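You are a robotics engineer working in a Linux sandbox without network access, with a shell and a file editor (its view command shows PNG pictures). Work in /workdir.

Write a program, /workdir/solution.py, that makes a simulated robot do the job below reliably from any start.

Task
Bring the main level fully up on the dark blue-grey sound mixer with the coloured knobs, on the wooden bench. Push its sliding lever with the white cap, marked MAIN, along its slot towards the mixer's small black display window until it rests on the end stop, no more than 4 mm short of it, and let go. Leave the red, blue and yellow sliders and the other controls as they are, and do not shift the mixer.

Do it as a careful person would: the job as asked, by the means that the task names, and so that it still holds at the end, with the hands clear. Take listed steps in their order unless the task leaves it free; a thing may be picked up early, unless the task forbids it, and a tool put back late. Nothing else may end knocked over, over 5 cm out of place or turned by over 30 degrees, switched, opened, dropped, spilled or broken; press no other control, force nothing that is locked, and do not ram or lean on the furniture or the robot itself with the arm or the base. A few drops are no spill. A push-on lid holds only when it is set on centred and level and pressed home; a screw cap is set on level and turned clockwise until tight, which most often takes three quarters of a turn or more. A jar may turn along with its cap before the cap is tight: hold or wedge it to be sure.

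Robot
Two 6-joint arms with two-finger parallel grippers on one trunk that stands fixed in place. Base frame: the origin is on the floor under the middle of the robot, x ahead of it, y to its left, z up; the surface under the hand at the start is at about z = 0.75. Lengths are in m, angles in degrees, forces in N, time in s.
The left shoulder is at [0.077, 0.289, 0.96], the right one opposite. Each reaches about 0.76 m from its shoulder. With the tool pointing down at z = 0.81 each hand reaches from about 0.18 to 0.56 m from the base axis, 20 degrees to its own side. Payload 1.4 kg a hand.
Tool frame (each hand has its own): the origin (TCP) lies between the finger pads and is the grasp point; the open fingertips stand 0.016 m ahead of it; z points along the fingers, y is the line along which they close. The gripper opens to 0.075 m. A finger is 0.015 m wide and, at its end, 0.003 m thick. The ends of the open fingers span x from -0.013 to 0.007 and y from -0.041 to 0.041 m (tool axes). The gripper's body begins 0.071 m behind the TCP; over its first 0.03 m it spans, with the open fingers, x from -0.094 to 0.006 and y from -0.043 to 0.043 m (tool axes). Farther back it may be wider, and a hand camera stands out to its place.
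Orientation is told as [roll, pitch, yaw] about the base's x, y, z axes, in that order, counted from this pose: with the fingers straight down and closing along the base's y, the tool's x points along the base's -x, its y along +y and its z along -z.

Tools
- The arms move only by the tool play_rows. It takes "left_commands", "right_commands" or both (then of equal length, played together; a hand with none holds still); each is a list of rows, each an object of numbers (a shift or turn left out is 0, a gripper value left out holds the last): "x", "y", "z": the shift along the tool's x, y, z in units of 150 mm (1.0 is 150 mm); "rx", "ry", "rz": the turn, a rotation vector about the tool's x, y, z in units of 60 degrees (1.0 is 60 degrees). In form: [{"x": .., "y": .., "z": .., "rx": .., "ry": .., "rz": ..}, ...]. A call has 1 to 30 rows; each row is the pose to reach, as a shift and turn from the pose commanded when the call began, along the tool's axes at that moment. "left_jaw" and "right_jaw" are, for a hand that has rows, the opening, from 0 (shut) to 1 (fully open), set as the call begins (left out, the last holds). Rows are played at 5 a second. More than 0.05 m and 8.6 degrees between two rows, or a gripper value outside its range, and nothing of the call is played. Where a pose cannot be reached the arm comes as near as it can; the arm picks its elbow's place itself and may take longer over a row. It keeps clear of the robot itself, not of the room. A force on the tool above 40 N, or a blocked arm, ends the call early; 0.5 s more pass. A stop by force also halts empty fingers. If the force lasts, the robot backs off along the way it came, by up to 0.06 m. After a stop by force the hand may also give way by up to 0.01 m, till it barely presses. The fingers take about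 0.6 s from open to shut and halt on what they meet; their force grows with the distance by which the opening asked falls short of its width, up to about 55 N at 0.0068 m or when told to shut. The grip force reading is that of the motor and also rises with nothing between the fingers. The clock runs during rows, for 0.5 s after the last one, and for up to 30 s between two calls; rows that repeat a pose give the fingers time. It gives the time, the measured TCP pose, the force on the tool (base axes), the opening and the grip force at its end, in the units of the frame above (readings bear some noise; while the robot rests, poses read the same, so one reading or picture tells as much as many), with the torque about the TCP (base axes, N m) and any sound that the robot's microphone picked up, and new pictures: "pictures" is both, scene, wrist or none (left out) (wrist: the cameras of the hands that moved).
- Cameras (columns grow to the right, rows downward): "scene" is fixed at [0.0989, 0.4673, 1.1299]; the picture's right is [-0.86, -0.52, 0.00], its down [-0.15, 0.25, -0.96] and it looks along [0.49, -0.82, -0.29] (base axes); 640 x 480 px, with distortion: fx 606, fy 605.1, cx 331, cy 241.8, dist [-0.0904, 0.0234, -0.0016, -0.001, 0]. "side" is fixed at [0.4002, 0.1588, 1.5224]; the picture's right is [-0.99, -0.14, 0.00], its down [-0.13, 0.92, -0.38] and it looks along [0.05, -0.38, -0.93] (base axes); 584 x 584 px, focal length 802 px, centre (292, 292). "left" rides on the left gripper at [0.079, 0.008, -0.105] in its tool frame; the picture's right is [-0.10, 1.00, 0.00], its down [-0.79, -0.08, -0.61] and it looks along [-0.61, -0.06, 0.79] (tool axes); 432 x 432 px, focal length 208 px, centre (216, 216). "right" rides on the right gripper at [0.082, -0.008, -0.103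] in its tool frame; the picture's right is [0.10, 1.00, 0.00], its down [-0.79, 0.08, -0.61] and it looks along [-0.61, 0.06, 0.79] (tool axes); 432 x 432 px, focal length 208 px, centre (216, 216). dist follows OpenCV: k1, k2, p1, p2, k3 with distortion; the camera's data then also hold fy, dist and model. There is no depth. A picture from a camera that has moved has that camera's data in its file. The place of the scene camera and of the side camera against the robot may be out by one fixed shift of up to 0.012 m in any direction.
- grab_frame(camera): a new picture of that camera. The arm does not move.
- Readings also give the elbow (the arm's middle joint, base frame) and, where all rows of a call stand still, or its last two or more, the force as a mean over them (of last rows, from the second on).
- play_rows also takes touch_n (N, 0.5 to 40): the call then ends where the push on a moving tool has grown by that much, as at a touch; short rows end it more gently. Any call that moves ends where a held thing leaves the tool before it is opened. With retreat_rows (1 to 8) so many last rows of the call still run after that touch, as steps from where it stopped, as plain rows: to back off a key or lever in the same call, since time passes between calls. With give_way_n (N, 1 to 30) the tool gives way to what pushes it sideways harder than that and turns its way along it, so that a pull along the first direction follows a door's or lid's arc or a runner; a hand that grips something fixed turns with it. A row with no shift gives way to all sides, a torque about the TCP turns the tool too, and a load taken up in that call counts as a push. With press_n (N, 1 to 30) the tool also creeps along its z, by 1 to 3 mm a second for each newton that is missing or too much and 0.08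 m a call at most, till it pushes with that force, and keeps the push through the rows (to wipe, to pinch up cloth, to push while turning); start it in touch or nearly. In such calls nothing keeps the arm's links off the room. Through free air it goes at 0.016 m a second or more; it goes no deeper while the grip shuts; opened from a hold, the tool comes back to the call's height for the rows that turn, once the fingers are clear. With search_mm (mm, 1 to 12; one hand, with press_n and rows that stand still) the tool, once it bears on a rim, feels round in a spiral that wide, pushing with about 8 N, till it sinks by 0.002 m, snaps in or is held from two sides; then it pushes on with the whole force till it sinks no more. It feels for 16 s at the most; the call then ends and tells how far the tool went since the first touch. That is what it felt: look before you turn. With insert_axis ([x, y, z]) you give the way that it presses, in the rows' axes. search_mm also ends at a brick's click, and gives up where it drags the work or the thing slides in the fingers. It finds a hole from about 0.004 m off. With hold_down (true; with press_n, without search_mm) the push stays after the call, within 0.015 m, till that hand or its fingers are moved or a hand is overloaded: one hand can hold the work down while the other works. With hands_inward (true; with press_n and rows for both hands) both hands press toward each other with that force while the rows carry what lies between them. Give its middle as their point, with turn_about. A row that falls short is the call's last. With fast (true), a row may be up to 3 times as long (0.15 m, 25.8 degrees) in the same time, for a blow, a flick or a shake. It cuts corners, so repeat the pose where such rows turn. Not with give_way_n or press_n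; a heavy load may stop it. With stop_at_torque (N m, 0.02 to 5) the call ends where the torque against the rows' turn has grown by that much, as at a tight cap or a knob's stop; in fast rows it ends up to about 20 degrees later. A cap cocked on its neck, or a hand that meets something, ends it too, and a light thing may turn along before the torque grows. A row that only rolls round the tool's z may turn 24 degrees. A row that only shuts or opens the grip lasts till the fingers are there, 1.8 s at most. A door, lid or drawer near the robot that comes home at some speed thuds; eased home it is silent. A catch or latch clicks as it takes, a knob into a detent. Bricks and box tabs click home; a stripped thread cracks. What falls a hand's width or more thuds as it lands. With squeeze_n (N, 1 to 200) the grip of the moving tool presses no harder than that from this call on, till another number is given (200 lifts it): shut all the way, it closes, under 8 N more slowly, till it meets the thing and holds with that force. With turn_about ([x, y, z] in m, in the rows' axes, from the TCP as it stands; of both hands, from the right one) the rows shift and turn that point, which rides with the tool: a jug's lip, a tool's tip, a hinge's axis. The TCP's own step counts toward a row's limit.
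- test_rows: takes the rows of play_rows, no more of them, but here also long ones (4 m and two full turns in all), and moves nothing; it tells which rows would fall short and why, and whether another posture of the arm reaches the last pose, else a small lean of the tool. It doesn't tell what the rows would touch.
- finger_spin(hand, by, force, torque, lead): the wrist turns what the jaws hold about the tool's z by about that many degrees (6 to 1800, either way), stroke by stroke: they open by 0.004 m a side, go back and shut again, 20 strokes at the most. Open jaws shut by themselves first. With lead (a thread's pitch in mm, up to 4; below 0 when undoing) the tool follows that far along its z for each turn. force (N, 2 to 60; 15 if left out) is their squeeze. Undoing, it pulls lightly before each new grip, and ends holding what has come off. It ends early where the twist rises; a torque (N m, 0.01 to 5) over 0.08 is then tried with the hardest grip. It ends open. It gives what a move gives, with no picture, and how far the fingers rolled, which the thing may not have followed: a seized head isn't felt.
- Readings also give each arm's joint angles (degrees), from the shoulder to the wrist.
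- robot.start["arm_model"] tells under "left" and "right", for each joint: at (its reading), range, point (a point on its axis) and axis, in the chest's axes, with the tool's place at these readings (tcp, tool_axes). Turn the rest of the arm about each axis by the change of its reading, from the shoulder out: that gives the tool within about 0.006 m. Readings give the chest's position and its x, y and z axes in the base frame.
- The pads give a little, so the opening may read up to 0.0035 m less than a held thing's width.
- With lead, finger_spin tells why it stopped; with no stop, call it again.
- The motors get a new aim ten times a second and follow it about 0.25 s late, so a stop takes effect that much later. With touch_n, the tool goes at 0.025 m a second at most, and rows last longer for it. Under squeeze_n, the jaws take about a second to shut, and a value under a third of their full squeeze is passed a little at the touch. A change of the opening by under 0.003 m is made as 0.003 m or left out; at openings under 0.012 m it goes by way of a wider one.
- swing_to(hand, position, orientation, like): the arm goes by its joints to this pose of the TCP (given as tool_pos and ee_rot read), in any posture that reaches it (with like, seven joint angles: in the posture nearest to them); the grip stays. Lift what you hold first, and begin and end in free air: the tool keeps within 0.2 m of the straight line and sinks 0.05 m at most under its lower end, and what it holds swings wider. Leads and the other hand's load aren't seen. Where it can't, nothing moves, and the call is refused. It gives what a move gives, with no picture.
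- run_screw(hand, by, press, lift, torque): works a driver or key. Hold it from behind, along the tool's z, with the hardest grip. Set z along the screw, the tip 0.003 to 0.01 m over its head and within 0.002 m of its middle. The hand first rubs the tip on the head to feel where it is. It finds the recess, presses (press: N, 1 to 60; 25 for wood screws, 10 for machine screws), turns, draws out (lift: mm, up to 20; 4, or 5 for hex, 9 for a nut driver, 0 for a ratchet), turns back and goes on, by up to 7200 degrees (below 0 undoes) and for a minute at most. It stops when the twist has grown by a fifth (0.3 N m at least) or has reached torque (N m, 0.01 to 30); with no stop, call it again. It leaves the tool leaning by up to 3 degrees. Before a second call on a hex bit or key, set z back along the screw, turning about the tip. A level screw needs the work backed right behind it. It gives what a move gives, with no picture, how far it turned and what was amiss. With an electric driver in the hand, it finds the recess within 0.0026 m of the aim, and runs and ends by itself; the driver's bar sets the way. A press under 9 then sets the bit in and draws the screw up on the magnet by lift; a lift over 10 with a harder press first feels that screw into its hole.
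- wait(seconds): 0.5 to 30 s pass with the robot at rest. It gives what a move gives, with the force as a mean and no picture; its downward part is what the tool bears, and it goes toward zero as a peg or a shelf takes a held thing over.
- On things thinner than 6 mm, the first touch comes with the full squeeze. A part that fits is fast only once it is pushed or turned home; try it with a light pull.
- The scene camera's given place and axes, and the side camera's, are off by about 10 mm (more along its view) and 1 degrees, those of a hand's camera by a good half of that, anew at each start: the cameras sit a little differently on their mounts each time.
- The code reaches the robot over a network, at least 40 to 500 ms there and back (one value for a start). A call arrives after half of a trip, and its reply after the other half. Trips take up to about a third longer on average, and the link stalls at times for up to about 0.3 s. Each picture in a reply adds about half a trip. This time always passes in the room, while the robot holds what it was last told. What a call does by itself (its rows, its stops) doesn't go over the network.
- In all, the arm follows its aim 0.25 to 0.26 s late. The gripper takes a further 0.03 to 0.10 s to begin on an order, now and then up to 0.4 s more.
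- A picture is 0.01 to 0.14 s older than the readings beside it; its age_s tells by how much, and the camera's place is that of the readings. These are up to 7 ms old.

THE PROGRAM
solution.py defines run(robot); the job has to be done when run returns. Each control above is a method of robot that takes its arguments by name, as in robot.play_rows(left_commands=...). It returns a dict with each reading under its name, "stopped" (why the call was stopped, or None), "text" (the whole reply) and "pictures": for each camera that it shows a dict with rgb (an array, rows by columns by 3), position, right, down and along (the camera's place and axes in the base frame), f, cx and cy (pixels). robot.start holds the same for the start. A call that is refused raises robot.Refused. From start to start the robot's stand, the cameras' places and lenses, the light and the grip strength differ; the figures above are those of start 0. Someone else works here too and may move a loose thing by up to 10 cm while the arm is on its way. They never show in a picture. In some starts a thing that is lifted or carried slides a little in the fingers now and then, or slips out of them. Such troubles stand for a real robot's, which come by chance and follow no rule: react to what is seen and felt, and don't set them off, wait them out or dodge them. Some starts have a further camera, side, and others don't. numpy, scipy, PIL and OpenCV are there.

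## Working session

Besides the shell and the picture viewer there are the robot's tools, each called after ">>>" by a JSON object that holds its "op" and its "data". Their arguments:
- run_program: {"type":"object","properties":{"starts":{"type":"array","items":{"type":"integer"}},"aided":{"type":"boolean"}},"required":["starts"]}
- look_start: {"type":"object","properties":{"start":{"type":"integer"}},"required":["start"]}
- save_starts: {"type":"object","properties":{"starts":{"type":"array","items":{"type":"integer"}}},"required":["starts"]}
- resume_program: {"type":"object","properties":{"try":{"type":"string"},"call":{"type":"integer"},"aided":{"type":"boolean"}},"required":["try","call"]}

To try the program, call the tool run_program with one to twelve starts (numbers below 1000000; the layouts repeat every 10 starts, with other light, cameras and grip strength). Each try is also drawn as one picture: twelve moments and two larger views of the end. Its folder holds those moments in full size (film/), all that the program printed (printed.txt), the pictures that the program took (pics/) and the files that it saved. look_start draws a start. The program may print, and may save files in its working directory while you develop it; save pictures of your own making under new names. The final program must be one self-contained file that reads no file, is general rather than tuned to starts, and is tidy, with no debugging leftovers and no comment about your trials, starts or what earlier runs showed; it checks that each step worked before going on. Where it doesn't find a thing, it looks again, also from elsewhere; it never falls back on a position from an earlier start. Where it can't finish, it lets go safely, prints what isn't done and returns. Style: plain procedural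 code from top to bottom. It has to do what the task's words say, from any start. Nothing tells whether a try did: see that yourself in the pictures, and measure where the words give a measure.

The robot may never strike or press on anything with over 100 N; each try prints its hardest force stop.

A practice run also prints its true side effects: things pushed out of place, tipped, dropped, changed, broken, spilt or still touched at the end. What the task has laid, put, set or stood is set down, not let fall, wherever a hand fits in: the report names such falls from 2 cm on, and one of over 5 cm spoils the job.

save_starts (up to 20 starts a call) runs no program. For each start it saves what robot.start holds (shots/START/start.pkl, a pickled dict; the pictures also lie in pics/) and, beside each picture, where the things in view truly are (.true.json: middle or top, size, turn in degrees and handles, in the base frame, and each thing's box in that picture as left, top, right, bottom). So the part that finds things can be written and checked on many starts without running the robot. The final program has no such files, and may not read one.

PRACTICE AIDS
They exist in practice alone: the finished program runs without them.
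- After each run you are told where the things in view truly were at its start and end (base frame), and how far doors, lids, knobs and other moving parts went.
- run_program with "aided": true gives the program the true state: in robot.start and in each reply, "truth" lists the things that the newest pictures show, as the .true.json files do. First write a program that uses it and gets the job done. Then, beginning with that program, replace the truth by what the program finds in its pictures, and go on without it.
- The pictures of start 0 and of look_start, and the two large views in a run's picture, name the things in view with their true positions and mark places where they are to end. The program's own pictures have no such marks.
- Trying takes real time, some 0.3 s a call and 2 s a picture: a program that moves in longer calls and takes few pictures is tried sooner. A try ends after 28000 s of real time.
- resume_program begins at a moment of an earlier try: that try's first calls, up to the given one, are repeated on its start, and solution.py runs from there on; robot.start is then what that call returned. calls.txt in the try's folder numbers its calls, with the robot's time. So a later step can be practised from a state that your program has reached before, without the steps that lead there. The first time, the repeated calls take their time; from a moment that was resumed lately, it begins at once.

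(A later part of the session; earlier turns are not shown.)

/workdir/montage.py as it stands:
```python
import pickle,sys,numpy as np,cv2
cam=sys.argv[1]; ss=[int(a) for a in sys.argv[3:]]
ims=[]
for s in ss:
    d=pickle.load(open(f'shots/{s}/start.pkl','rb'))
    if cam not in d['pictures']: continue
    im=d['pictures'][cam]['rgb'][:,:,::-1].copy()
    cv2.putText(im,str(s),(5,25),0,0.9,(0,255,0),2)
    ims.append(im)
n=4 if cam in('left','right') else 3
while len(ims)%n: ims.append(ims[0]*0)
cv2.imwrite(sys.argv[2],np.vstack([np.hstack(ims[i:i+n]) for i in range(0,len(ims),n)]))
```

View /workdir/view/side.png

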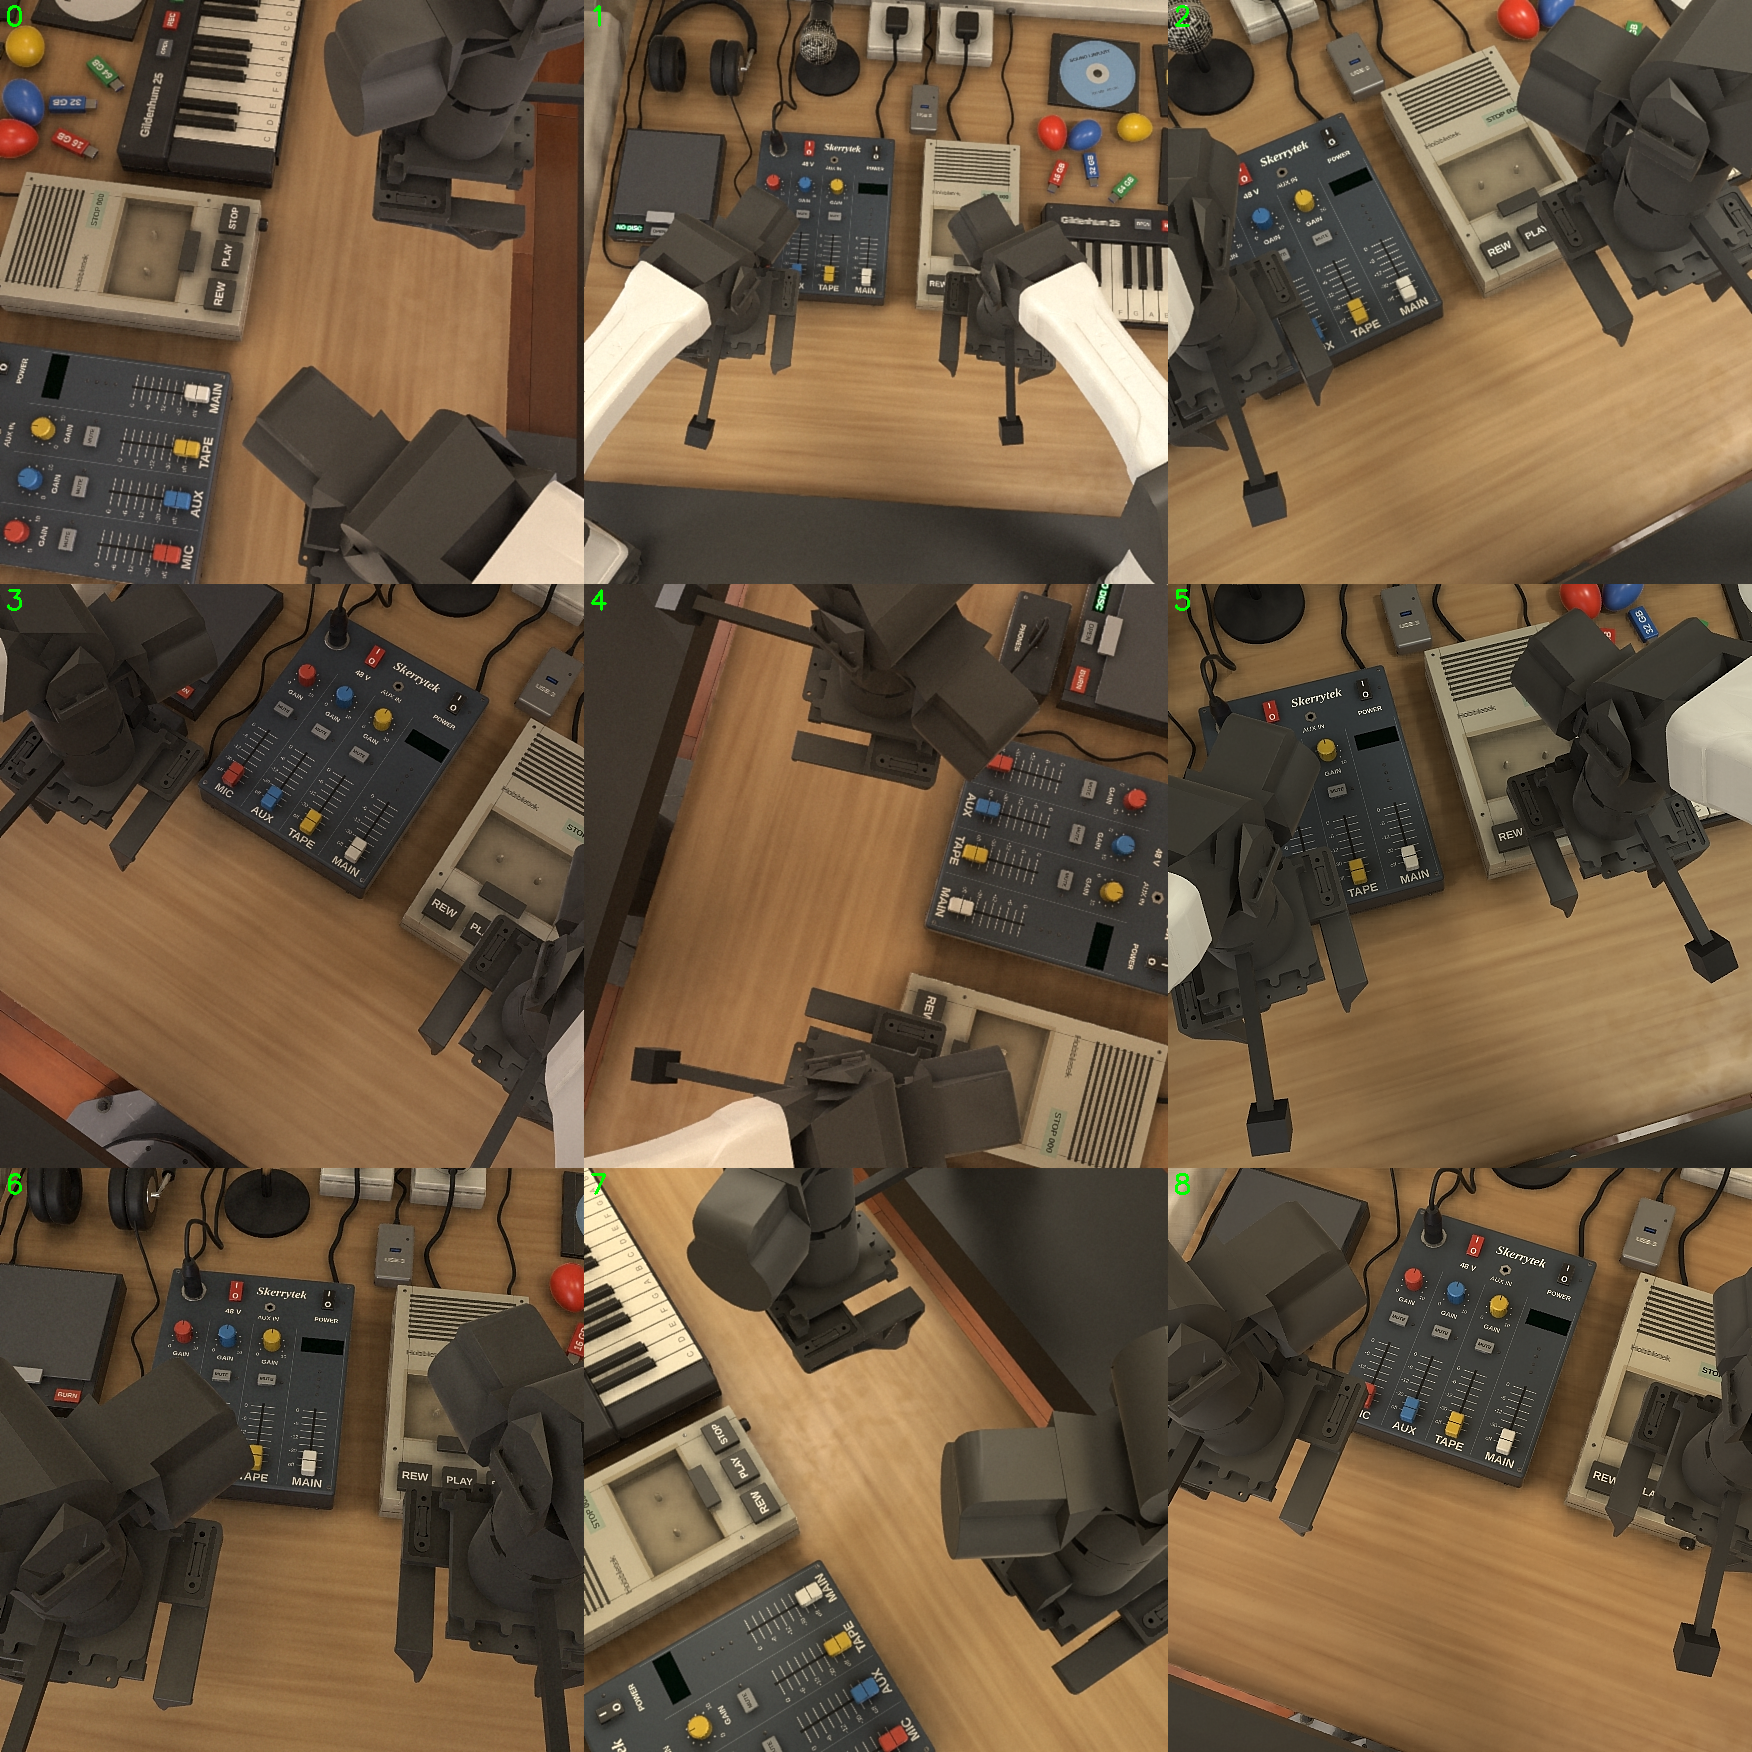

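View /workdir/view/scene.png

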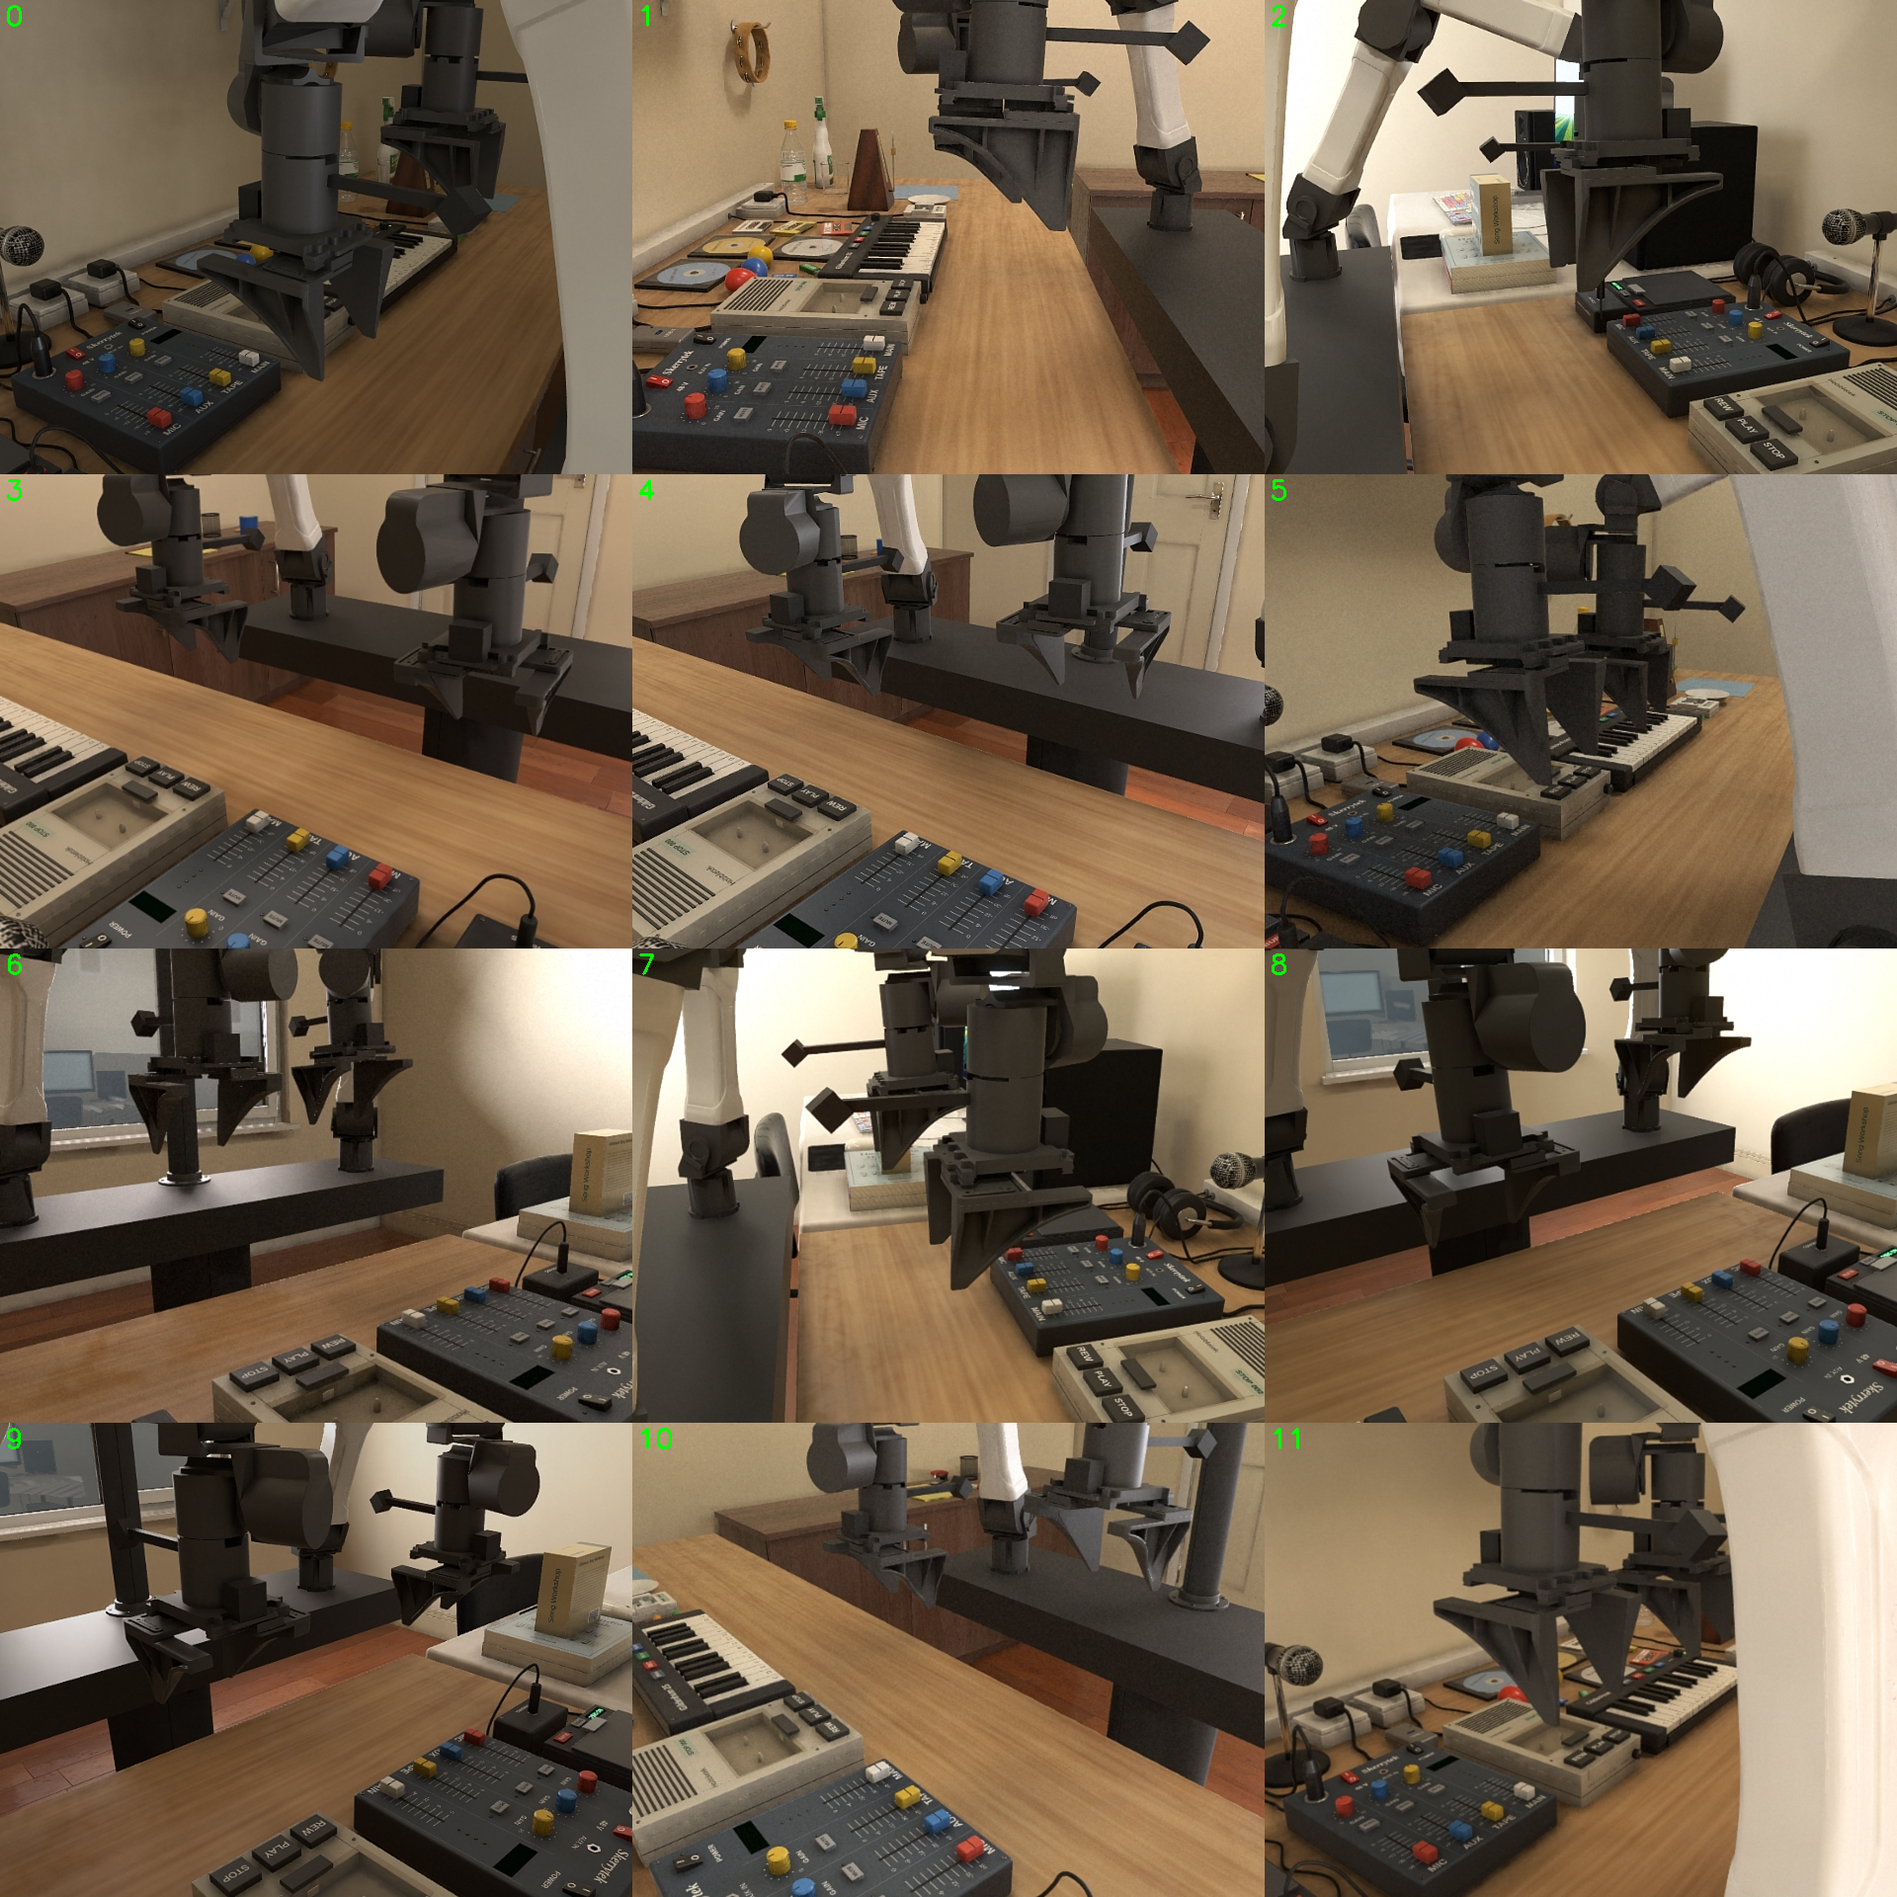

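View /workdir/view/left.png

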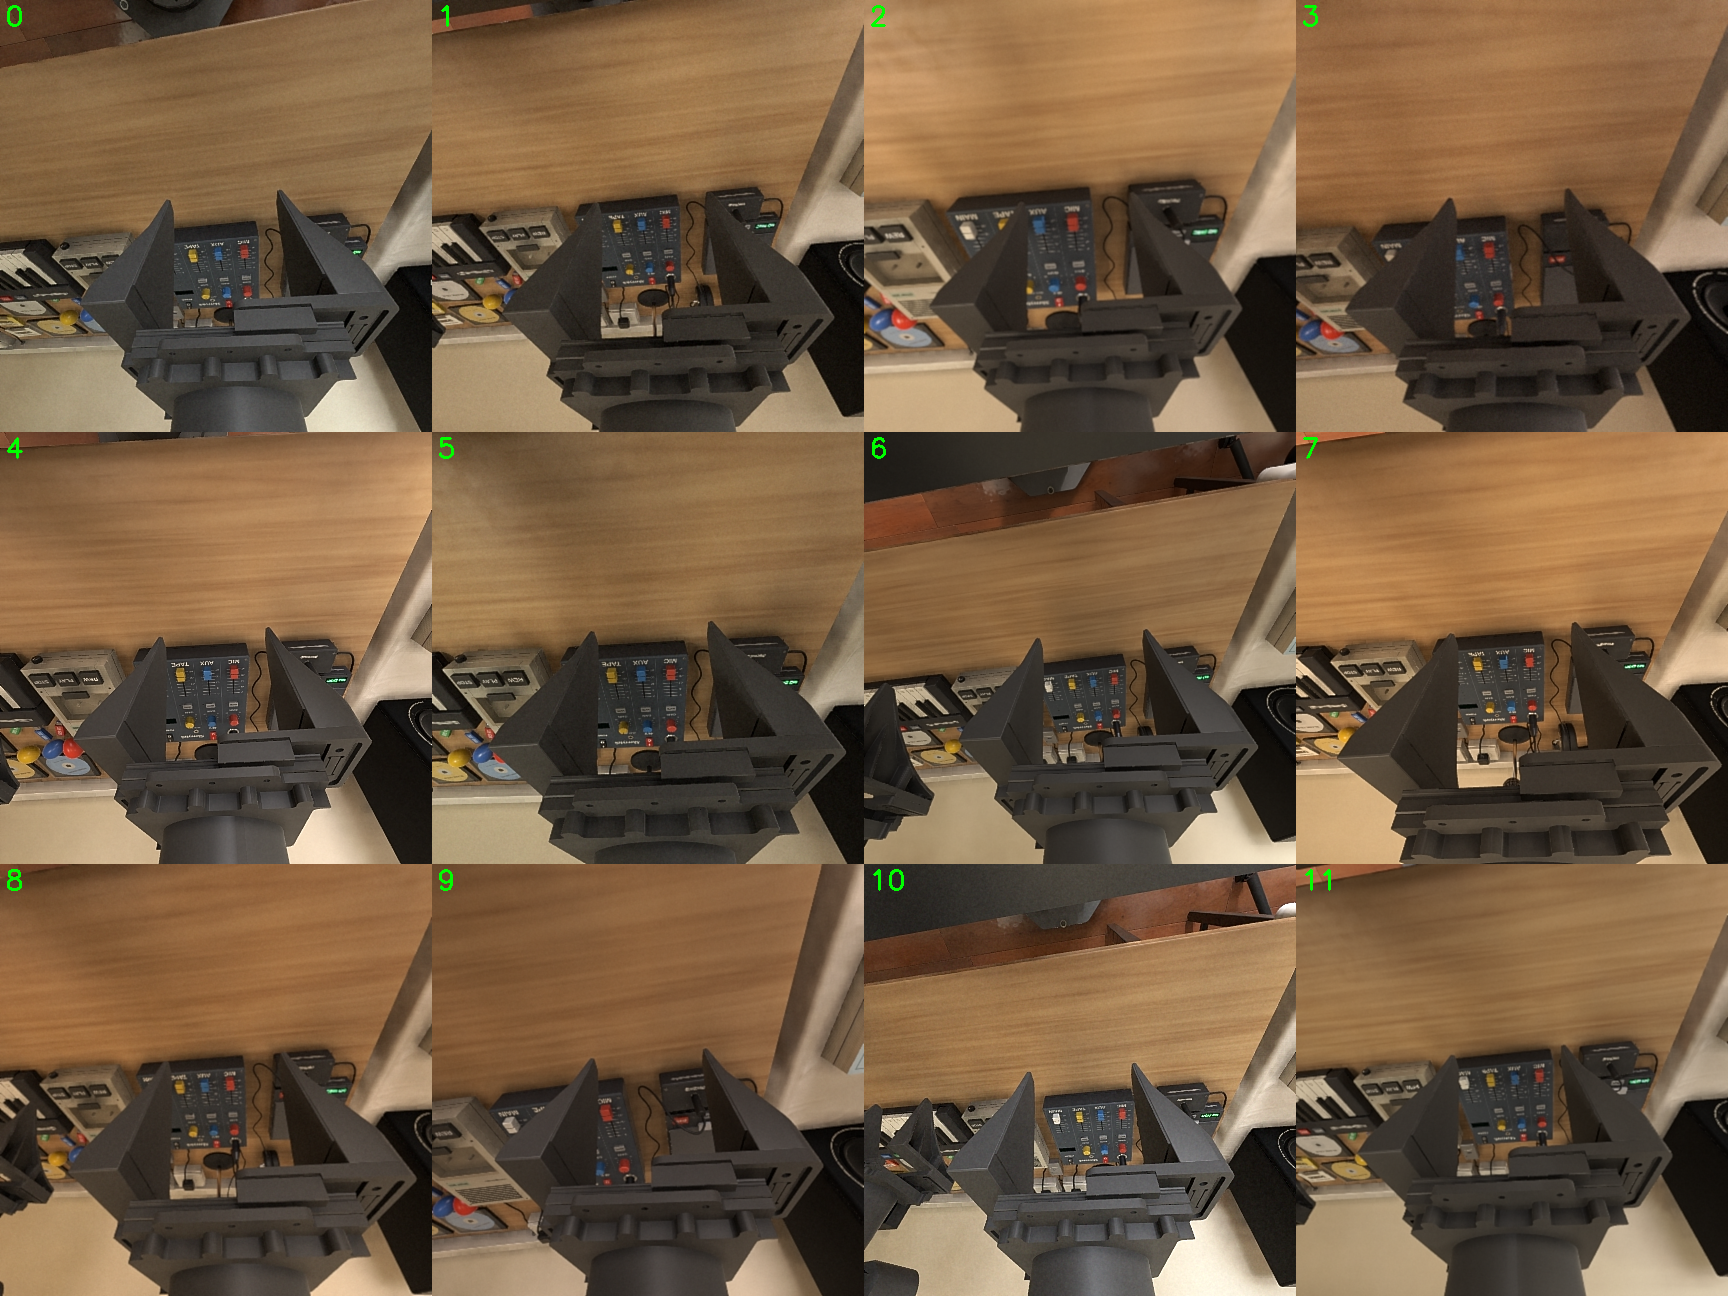

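```bash
cd /workdir; cat > kin.py <<'E'
import pickle,numpy as np
from scipy.spatial.transform import Rotation as Ro
from scipy.optimize import least_squares
R0=np.diag([-1.,1,-1])
def rot(rpy): return Ro.from_euler('xyz',rpy,degrees=True).as_matrix()@R0
def fk(m,q):
    R=np.eye(3);t=np.zeros(3)
    for a,p,d in zip(m['axis'],m['point'],np.radians(np.array(q)-m['at'])):
        a=np.array(a);p=np.array(p)
        r=Ro.from_rotvec(a*d).as_matrix()
        t=t+R@(p-r@p);R=R@r
    return R@m['tcp']+t+[0,0,.96],R@np.array(m['tool_axes']).T
def ik(m,p,R):
    idx=[0,1,3,4,5,6];rg=np.array(m['range'])[idx]
    def full(x):
        q=np.zeros(7);q[idx]=x;return q
    def f(x):
        a,b=fk(m,full(x));return np.r_[(a-p)*1000,Ro.from_matrix(b@R.T).as_rotvec()*200]
    s=least_squares(f,np.array(m['at'])[idx],bounds=(rg[:,0],rg[:,1]))
    return s.x,np.linalg.norm(s.fun)
if __name__=='__main__':
    d=pickle.load(open('shots/0/start.pkl','rb'))
    for h in('right','left'):
      for p in([.50,-.022,.815],[.57,-.022,.815],[.52,.028,.815],[.62,-.022,.815]):
        for t in(0,10,20,30,40):
            q,e=ik(d['arm_model'][h],np.array(p),rot([0,-t,0]))
            print(h,p,t,q.round(0),round(e,1))
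E
python3 kin.py; python3 -c "
import pickle
for s in range(20):
    d=pickle.load(open(f'shots/{s}/start.pkl','rb'))
    print(s,d['chest position'],d['chest axes'][0],d['pictures']['left']['f'],d['pictures']['right']['f'],d['arm_model']['left']['point'][0], [k for k in d['pictures']['left']])
"
```

```text
right [0.5, -0.022, 0.815] 0 [30. 79. 14. 83. 90. 30.] 19.7
right [0.5, -0.022, 0.815] 10 [31. 71. 29. 71. 95. 31.] 0.0
right [0.5, -0.022, 0.815] 20 [ 33.  56.  59.  48. 101.  32.] 0.0
right [0.5, -0.022, 0.815] 30 [ 35.  48.  77.  30. 107.  31.] 0.0
right [0.5, -0.022, 0.815] 40 [ 37.  43.  90.  13. 113.  30.] 0.0
right [0.57, -0.022, 0.815] 0 [27. 80. 14. 74. 90. 28.] 58.6
right [0.57, -0.022, 0.815] 10 [28. 80. 14. 70. 95. 28.] 34.7
right [0.57, -0.022, 0.815] 20 [ 29.  80.  14.  67. 100.  28.] 11.0
right [0.57, -0.022, 0.815] 30 [ 31.  64.  46.  44. 105.  27.] 0.0
right [0.57, -0.022, 0.815] 40 [ 32.  55.  68.  22. 110.  26.] 0.0
right [0.52, 0.028, 0.815] 0 [33. 80. 14. 76. 90. 34.] 46.9
right [0.52, 0.028, 0.815] 10 [35. 79. 14. 73. 96. 34.] 24.8
right [0.52, 0.028, 0.815] 20 [ 36.  79.  14.  70. 102.  35.] 2.8
right [0.52, 0.028, 0.815] 30 [ 38.  60.  53.  42. 108.  34.] 0.0
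right [0.52, 0.028, 0.815] 40 [ 40.  53.  71.  24. 115.  33.] 0.0
right [0.62, -0.022, 0.815] 0 [25. 80. 14. 67. 90. 26.] 86.8
right [0.62, -0.022, 0.815] 10 [26. 80. 14. 63. 94. 26.] 62.4
right [0.62, -0.022, 0.815] 20 [27. 81. 14. 59. 99. 25.] 38.2
right [0.62, -0.022, 0.815] 30 [ 28.  81.  14.  55. 104.  25.] 14.3
right [0.62, -0.022, 0.815] 40 [ 30.  69.  41.  34. 109.  24.] 0.0
left [0.5, -0.022, 0.815] 0 [34. 80. 14. 79. 90. 34.] 34.3
left [0.5, -0.022, 0.815] 10 [35. 79. 14. 76. 96. 35.] 12.5
left [0.5, -0.022, 0.815] 20 [ 37.  65.  41.  57. 102.  35.] 0.0
left [0.5, -0.022, 0.815] 30 [ 39.  55.  64.  37. 108.  35.] 0.0
left [0.5, -0.022, 0.815] 40 [ 41.  49.  79.  20. 115.  34.] 0.0
left [0.57, -0.022, 0.815] 0 [30. 80. 14. 70. 90. 32.] 71.7
left [0.57, -0.022, 0.815] 10 [32. 80. 14. 67. 95. 31.] 48.6
left [0.57, -0.022, 0.815] 20 [ 33.  80.  14.  63. 101.  31.] 25.8
left [0.57, -0.022, 0.815] 30 [ 35.  80.  14.  60. 106.  31.] 3.2
left [0.57, -0.022, 0.815] 40 [ 36.  62.  53.  31. 112.  29.] 0.0
left [0.52, 0.028, 0.815] 0 [28. 79. 14. 80. 90. 29.] 29.0
left [0.52, 0.028, 0.815] 10 [30. 79. 14. 77. 95. 29.] 5.7
left [0.52, 0.028, 0.815] 20 [ 31.  60.  51.  51. 100.  30.] 0.0
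left [0.52, 0.028, 0.815] 30 [ 33.  51.  71.  32. 106.  30.] 0.0
left [0.52, 0.028, 0.815] 40 [ 35.  45.  86.  15. 112.  28.] 0.0
left [0.62, -0.022, 0.815] 0 [28. 81. 14. 64. 90. 30.] 99.0
left [0.62, -0.022, 0.815] 10 [29. 81. 14. 60. 95. 29.] 75.4
left [0.62, -0.022, 0.815] 20 [ 31.  81.  14.  56. 100.  28.] 52.0
left [0.62, -0.022, 0.815] 30 [ 32.  82.  14.  52. 105.  27.] 29.0
left [0.62, -0.022, 0.815] 40 [ 33.  82.  14.  47. 111.  26.] 6.4
0 [-0.0, 0.0, 0.96] [1.0, -0.0002, 0.0] 208.1 208.1 [0.06, 0.3, -0.0409] ['position', 'right', 'down', 'along', 'f', 'cx', 'cy', 'age_s', 'rgb']
1 [-0.0001, 0.0003, 0.96] [1.0, -0.0002, 0.0] 208.1 208.1 [0.06, 0.3, -0.0409] ['position', 'right', 'down', 'along', 'f', 'cx', 'cy', 'age_s', 'rgb']
2 [0.0001, -0.0, 0.96] [1.0, -0.0002, 0.0] 208.1 208.1 [0.06, 0.3, -0.0409] ['position', 'right', 'down', 'along', 'f', 'cx', 'cy', 'age_s', 'rgb']
3 [-0.0, -0.0001, 0.96] [1.0, -0.0002, 0.0] 208.1 208.1 [0.06, 0.3, -0.0409] ['position', 'right', 'down', 'along', 'f', 'cx', 'cy', 'age_s', 'rgb']
4 [0.0002, -0.0001, 0.96] [1.0, -0.0002, 0.0] 208.1 208.1 [0.06, 0.3, -0.0409] ['position', 'right', 'down', 'along', 'f', 'cx', 'cy', 'age_s', 'rgb']
5 [-0.0002, 0.0, 0.96] [1.0, -0.0002, 0.0] 208.1 208.1 [0.06, 0.3, -0.0409] ['position', 'right', 'down', 'along', 'f', 'cx', 'cy', 'age_s', 'rgb']
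6 [0.0001, -0.0001, 0.96] [1.0, -0.0002, 0.0] 208.1 208.1 [0.06, 0.3, -0.0409] ['position', 'right', 'down', 'along', 'f', 'cx', 'cy', 'age_s', 'rgb']
7 [0.0001, -0.0001, 0.9599] [1.0, -0.0002, 0.0] 208.1 208.1 [0.06, 0.3, -0.0409] ['position', 'right', 'down', 'along', 'f', 'cx', 'cy', 'age_s', 'rgb']
8 [-0.0001, -0.0001, 0.96] [1.0, -0.0002, 0.0] 208.1 208.1 [0.06, 0.3, -0.0409] ['position', 'right', 'down', 'along', 'f', 'cx', 'cy', 'age_s', 'rgb']
9 [-0.0, 0.0002, 0.96] [1.0, -0.0002, 0.0] 208.1 208.1 [0.06, 0.3, -0.0409] ['position', 'right', 'down', 'along', 'f', 'cx', 'cy', 'age_s', 'rgb']
10 [0.0, 0.0, 0.9601] [1.0, -0.0002, 0.0] 208.1 208.1 [0.06, 0.3, -0.0409] ['position', 'right', 'down', 'along', 'f', 'cx', 'cy', 'age_s', 'rgb']
11 [-0.0001, -0.0, 0.9597] [1.0, -0.0002, 0.0] 208.1 208.1 [0.06, 0.3, -0.0409] ['position', 'right', 'down', 'along', 'f', 'cx', 'cy', 'age_s', 'rgb']
12 [-0.0001, -0.0001, 0.96] [1.0, -0.0002, 0.0] 208.1 208.1 [0.06, 0.3, -0.0409] ['position', 'right', 'down', 'along', 'f', 'cx', 'cy', 'age_s', 'rgb']
13 [-0.0001, -0.0001, 0.9601] [1.0, -0.0002, 0.0] 208.1 208.1 [0.06, 0.3, -0.0409] ['position', 'right', 'down', 'along', 'f', 'cx', 'cy', 'age_s', 'rgb']
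14 [-0.0001, 0.0001, 0.96] [1.0, -0.0002, 0.0] 208.1 208.1 [0.06, 0.3, -0.0409] ['position', 'right', 'down', 'along', 'f', 'cx', 'cy', 'age_s', 'rgb']
15 [-0.0001, -0.0, 0.96] [1.0, -0.0002, 0.0] 208.1 208.1 [0.06, 0.3, -0.0409] ['position', 'right', 'down', 'along', 'f', 'cx', 'cy', 'age_s', 'rgb']
16 [0.0, 0.0001, 0.9599] [1.0, -0.0002, 0.0] 208.1 208.1 [0.06, 0.3, -0.0409] ['position', 'right', 'down', 'along', 'f', 'cx', 'cy', 'age_s', 'rgb']
17 [-0.0, -0.0001, 0.9599] [1.0, 0.0, 0.0] 208.1 208.1 [0.06, 0.3, -0.0409] ['position', 'right', 'down', 'along', 'f', 'cx', 'cy', 'age_s', 'rgb']
18 [0.0, -0.0, 0.9599] [1.0, -0.0002, 0.0] 208.1 208.1 [0.06, 0.3, -0.0409] ['position', 'right', 'down', 'along', 'f', 'cx', 'cy', 'age_s', 'rgb']
19 [-0.0001, -0.0, 0.96] [1.0, -0.0002, 0.0] 208.1 208.1 [0.06, 0.3, -0.0409] ['position', 'right', 'down', 'along', 'f', 'cx', 'cy', 'age_s', 'rgb']
```

```bash
cd /workdir; python3 -c "
import pickle,numpy as np
from kin import *
np.set_printoptions(precision=4,suppress=True,linewidth=200)
for s in range(20):
    d=pickle.load(open(f'shots/{s}/start.pkl','rb'))
    for h in ('right','left'):
        R=rot(d[h+'_ee_rot']);p=np.array(d[h+'_tool_pos']);c=d['pictures'][h]
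        print(s,h,R.T@(c['position']-p),R.T@c['right'],R.T@c['down'],R.T@c['along'])
"; python3 montage.py right view/right.png 0 1 2 3 4 5 6 7 8 9 10 11
```

```text
0 right [ 0.0812 -0.0081 -0.1023] [ 0.099   0.9951 -0.0007] [-0.7872  0.078  -0.6119] [-0.6089  0.0611  0.7909]
0 left [ 0.0799  0.0066 -0.1057] [-0.0963  0.9953  0.0002] [-0.7878 -0.0761 -0.6113] [-0.6084 -0.0592  0.7914]
1 right [ 0.0791 -0.0081 -0.1043] [0.0974 0.9952 0.0014] [-0.7862  0.0778 -0.6131] [-0.6104  0.0585  0.79  ]
1 left [ 0.0795  0.0067 -0.1055] [-0.0978  0.9952  0.0021] [-0.7861 -0.0759 -0.6135] [-0.6102 -0.0617  0.7897]
2 right [ 0.0791 -0.0078 -0.1041] [0.0958 0.9954 0.001 ] [-0.7865  0.0763 -0.613 ] [-0.6102  0.0579  0.7902]
2 left [ 0.0799  0.0068 -0.1057] [-0.0983  0.9951  0.0005] [-0.7865 -0.0774 -0.6127] [-0.6096 -0.0606  0.7904]
3 right [ 0.0793 -0.008  -0.104 ] [0.0973 0.9952 0.0004] [-0.7868  0.0771 -0.6123] [-0.6093  0.059   0.7908]
3 left [ 0.0805  0.0076 -0.1054] [-0.0977  0.9953  0.0013] [-0.7867 -0.0764 -0.6125] [-0.6095 -0.0609  0.7904]
4 right [ 0.0792 -0.0081 -0.1043] [0.097  0.9953 0.0003] [-0.7869  0.077  -0.6123] [-0.6094  0.0591  0.7906]
4 left [ 0.0805  0.008  -0.1057] [-0.0986  0.9951  0.0007] [-0.7867 -0.0776 -0.6125] [-0.6095 -0.061   0.7904]
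5 right [ 0.079  -0.0079 -0.1042] [0.0986 0.9951 0.001 ] [-0.787   0.0786 -0.6119] [-0.609   0.0596  0.7909]
5 left [ 0.0795  0.0065 -0.1058] [-0.0961  0.9954  0.0007] [-0.7878 -0.0756 -0.6114] [-0.6085 -0.0592  0.7914]
6 right [ 0.0793 -0.0078 -0.1043] [ 0.0968  0.9953 -0.0001] [-0.7873  0.0764 -0.6117] [-0.6088  0.0593  0.7911]
6 left [ 0.08    0.0071 -0.1054] [-0.0985  0.9952 -0.0013] [-0.7875 -0.0786 -0.6114] [-0.6085 -0.0592  0.7914]
7 right [ 0.0793 -0.0073 -0.1042] [ 0.0972  0.9953 -0.0011] [-0.7873  0.0762 -0.6119] [-0.6089  0.0603  0.7909]
7 left [ 0.0775  0.0084 -0.1059] [-0.0975  0.9952  0.0001] [-0.7871 -0.0771 -0.612 ] [-0.609  -0.0598  0.7909]
8 right [ 0.0791 -0.0079 -0.1044] [ 0.0967  0.9953 -0.0008] [-0.7872  0.076  -0.612 ] [-0.6091  0.0598  0.7908]
8 left [ 0.0803  0.0072 -0.1055] [-0.0989  0.9951 -0.0001] [-0.7873 -0.0783 -0.6115] [-0.6085 -0.0604  0.7912]
9 right [ 0.0791 -0.0079 -0.1043] [ 0.0967  0.9953 -0.0001] [-0.7875  0.0765 -0.6117] [-0.6087  0.0592  0.7912]
9 left [ 0.0803  0.0071 -0.1055] [-0.0985  0.9952 -0.0001] [-0.7872 -0.0779 -0.6119] [-0.6088 -0.0602  0.7911]
10 right [ 0.0793 -0.0075 -0.104 ] [0.0976 0.9952 0.0003] [-0.7876  0.0775 -0.6112] [-0.6085  0.0594  0.7914]
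10 left [ 0.0755  0.0086 -0.1019] [-0.0971  0.9953  0.0006] [-0.7877 -0.0766 -0.6113] [-0.6083 -0.0598  0.7914]
11 right [ 0.079  -0.0075 -0.1047] [0.0991 0.9952 0.0007] [-0.7878  0.079  -0.6108] [-0.6079  0.06    0.7917]
11 left [ 0.0791  0.0069 -0.1055] [-0.0955  0.9954  0.0005] [-0.7874 -0.0752 -0.6119] [-0.6091 -0.0589  0.791 ]
12 right [ 0.079  -0.0081 -0.1043] [ 0.0974  0.9952 -0.0007] [-0.7866  0.0764 -0.6127] [-0.6097  0.0602  0.7903]
12 left [ 0.0801  0.0075 -0.1055] [-0.0984  0.9952 -0.0007] [-0.7874 -0.0783 -0.6114] [-0.6085 -0.0596  0.7913]
13 right [ 0.079  -0.0081 -0.1041] [ 0.0978  0.9951 -0.0002] [-0.7868  0.0771 -0.6124] [-0.6093  0.0601  0.7906]
13 left [ 0.0796  0.0069 -0.1054] [-0.0974  0.9953  0.0005] [-0.7874 -0.0768 -0.6116] [-0.6087 -0.06    0.7912]
14 right [ 0.0797 -0.0077 -0.1039] [0.0975 0.9953 0.0013] [-0.7864  0.0778 -0.6127] [-0.6099  0.0588  0.7903]
14 left [ 0.0796  0.0089 -0.1056] [-0.0964  0.9953 -0.    ] [-0.7866 -0.0762 -0.6128] [-0.6099 -0.059   0.7903]
15 right [ 0.079  -0.0077 -0.1042] [ 0.0976  0.9952 -0.0002] [-0.7879  0.0771 -0.6109] [-0.608   0.0597  0.7917]
15 left [ 0.0791  0.0067 -0.1055] [-0.0964  0.9954  0.0011] [-0.7878 -0.0756 -0.6113] [-0.6084 -0.0598  0.7914]
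16 right [ 0.079  -0.0077 -0.1042] [0.0964 0.9953 0.001 ] [-0.7878  0.0769 -0.6113] [-0.6085  0.0583  0.7914]
16 left [ 0.0791  0.0063 -0.1058] [-0.099   0.9951  0.0014] [-0.7874 -0.0774 -0.6114] [-0.6083 -0.0616  0.7913]
17 right [ 0.0789 -0.0075 -0.1041] [ 0.0962  0.9954 -0.0003] [-0.7877  0.0759 -0.6115] [-0.6086  0.0591  0.7914]
17 left [ 0.0776  0.0082 -0.1057] [-0.0991  0.9951  0.0001] [-0.7873 -0.0784 -0.6116] [-0.6087 -0.0607  0.7911]
18 right [ 0.079  -0.0077 -0.1045] [0.0967 0.9953 0.0008] [-0.7877  0.0771 -0.6113] [-0.6086  0.0585  0.7914]
18 left [ 0.0802  0.0068 -0.1044] [-0.0985  0.9951 -0.0003] [-0.7872 -0.0781 -0.6118] [-0.6088 -0.0601  0.791 ]
19 right [ 0.0794 -0.008  -0.1042] [ 0.0983  0.9952 -0.0014] [-0.787   0.0769 -0.6122] [-0.6092  0.0613  0.7907]
19 left [ 0.0801  0.0082 -0.1056] [-0.0962  0.9953 -0.0014] [-0.7869 -0.0769 -0.6123] [-0.6095 -0.0578  0.7906]
```

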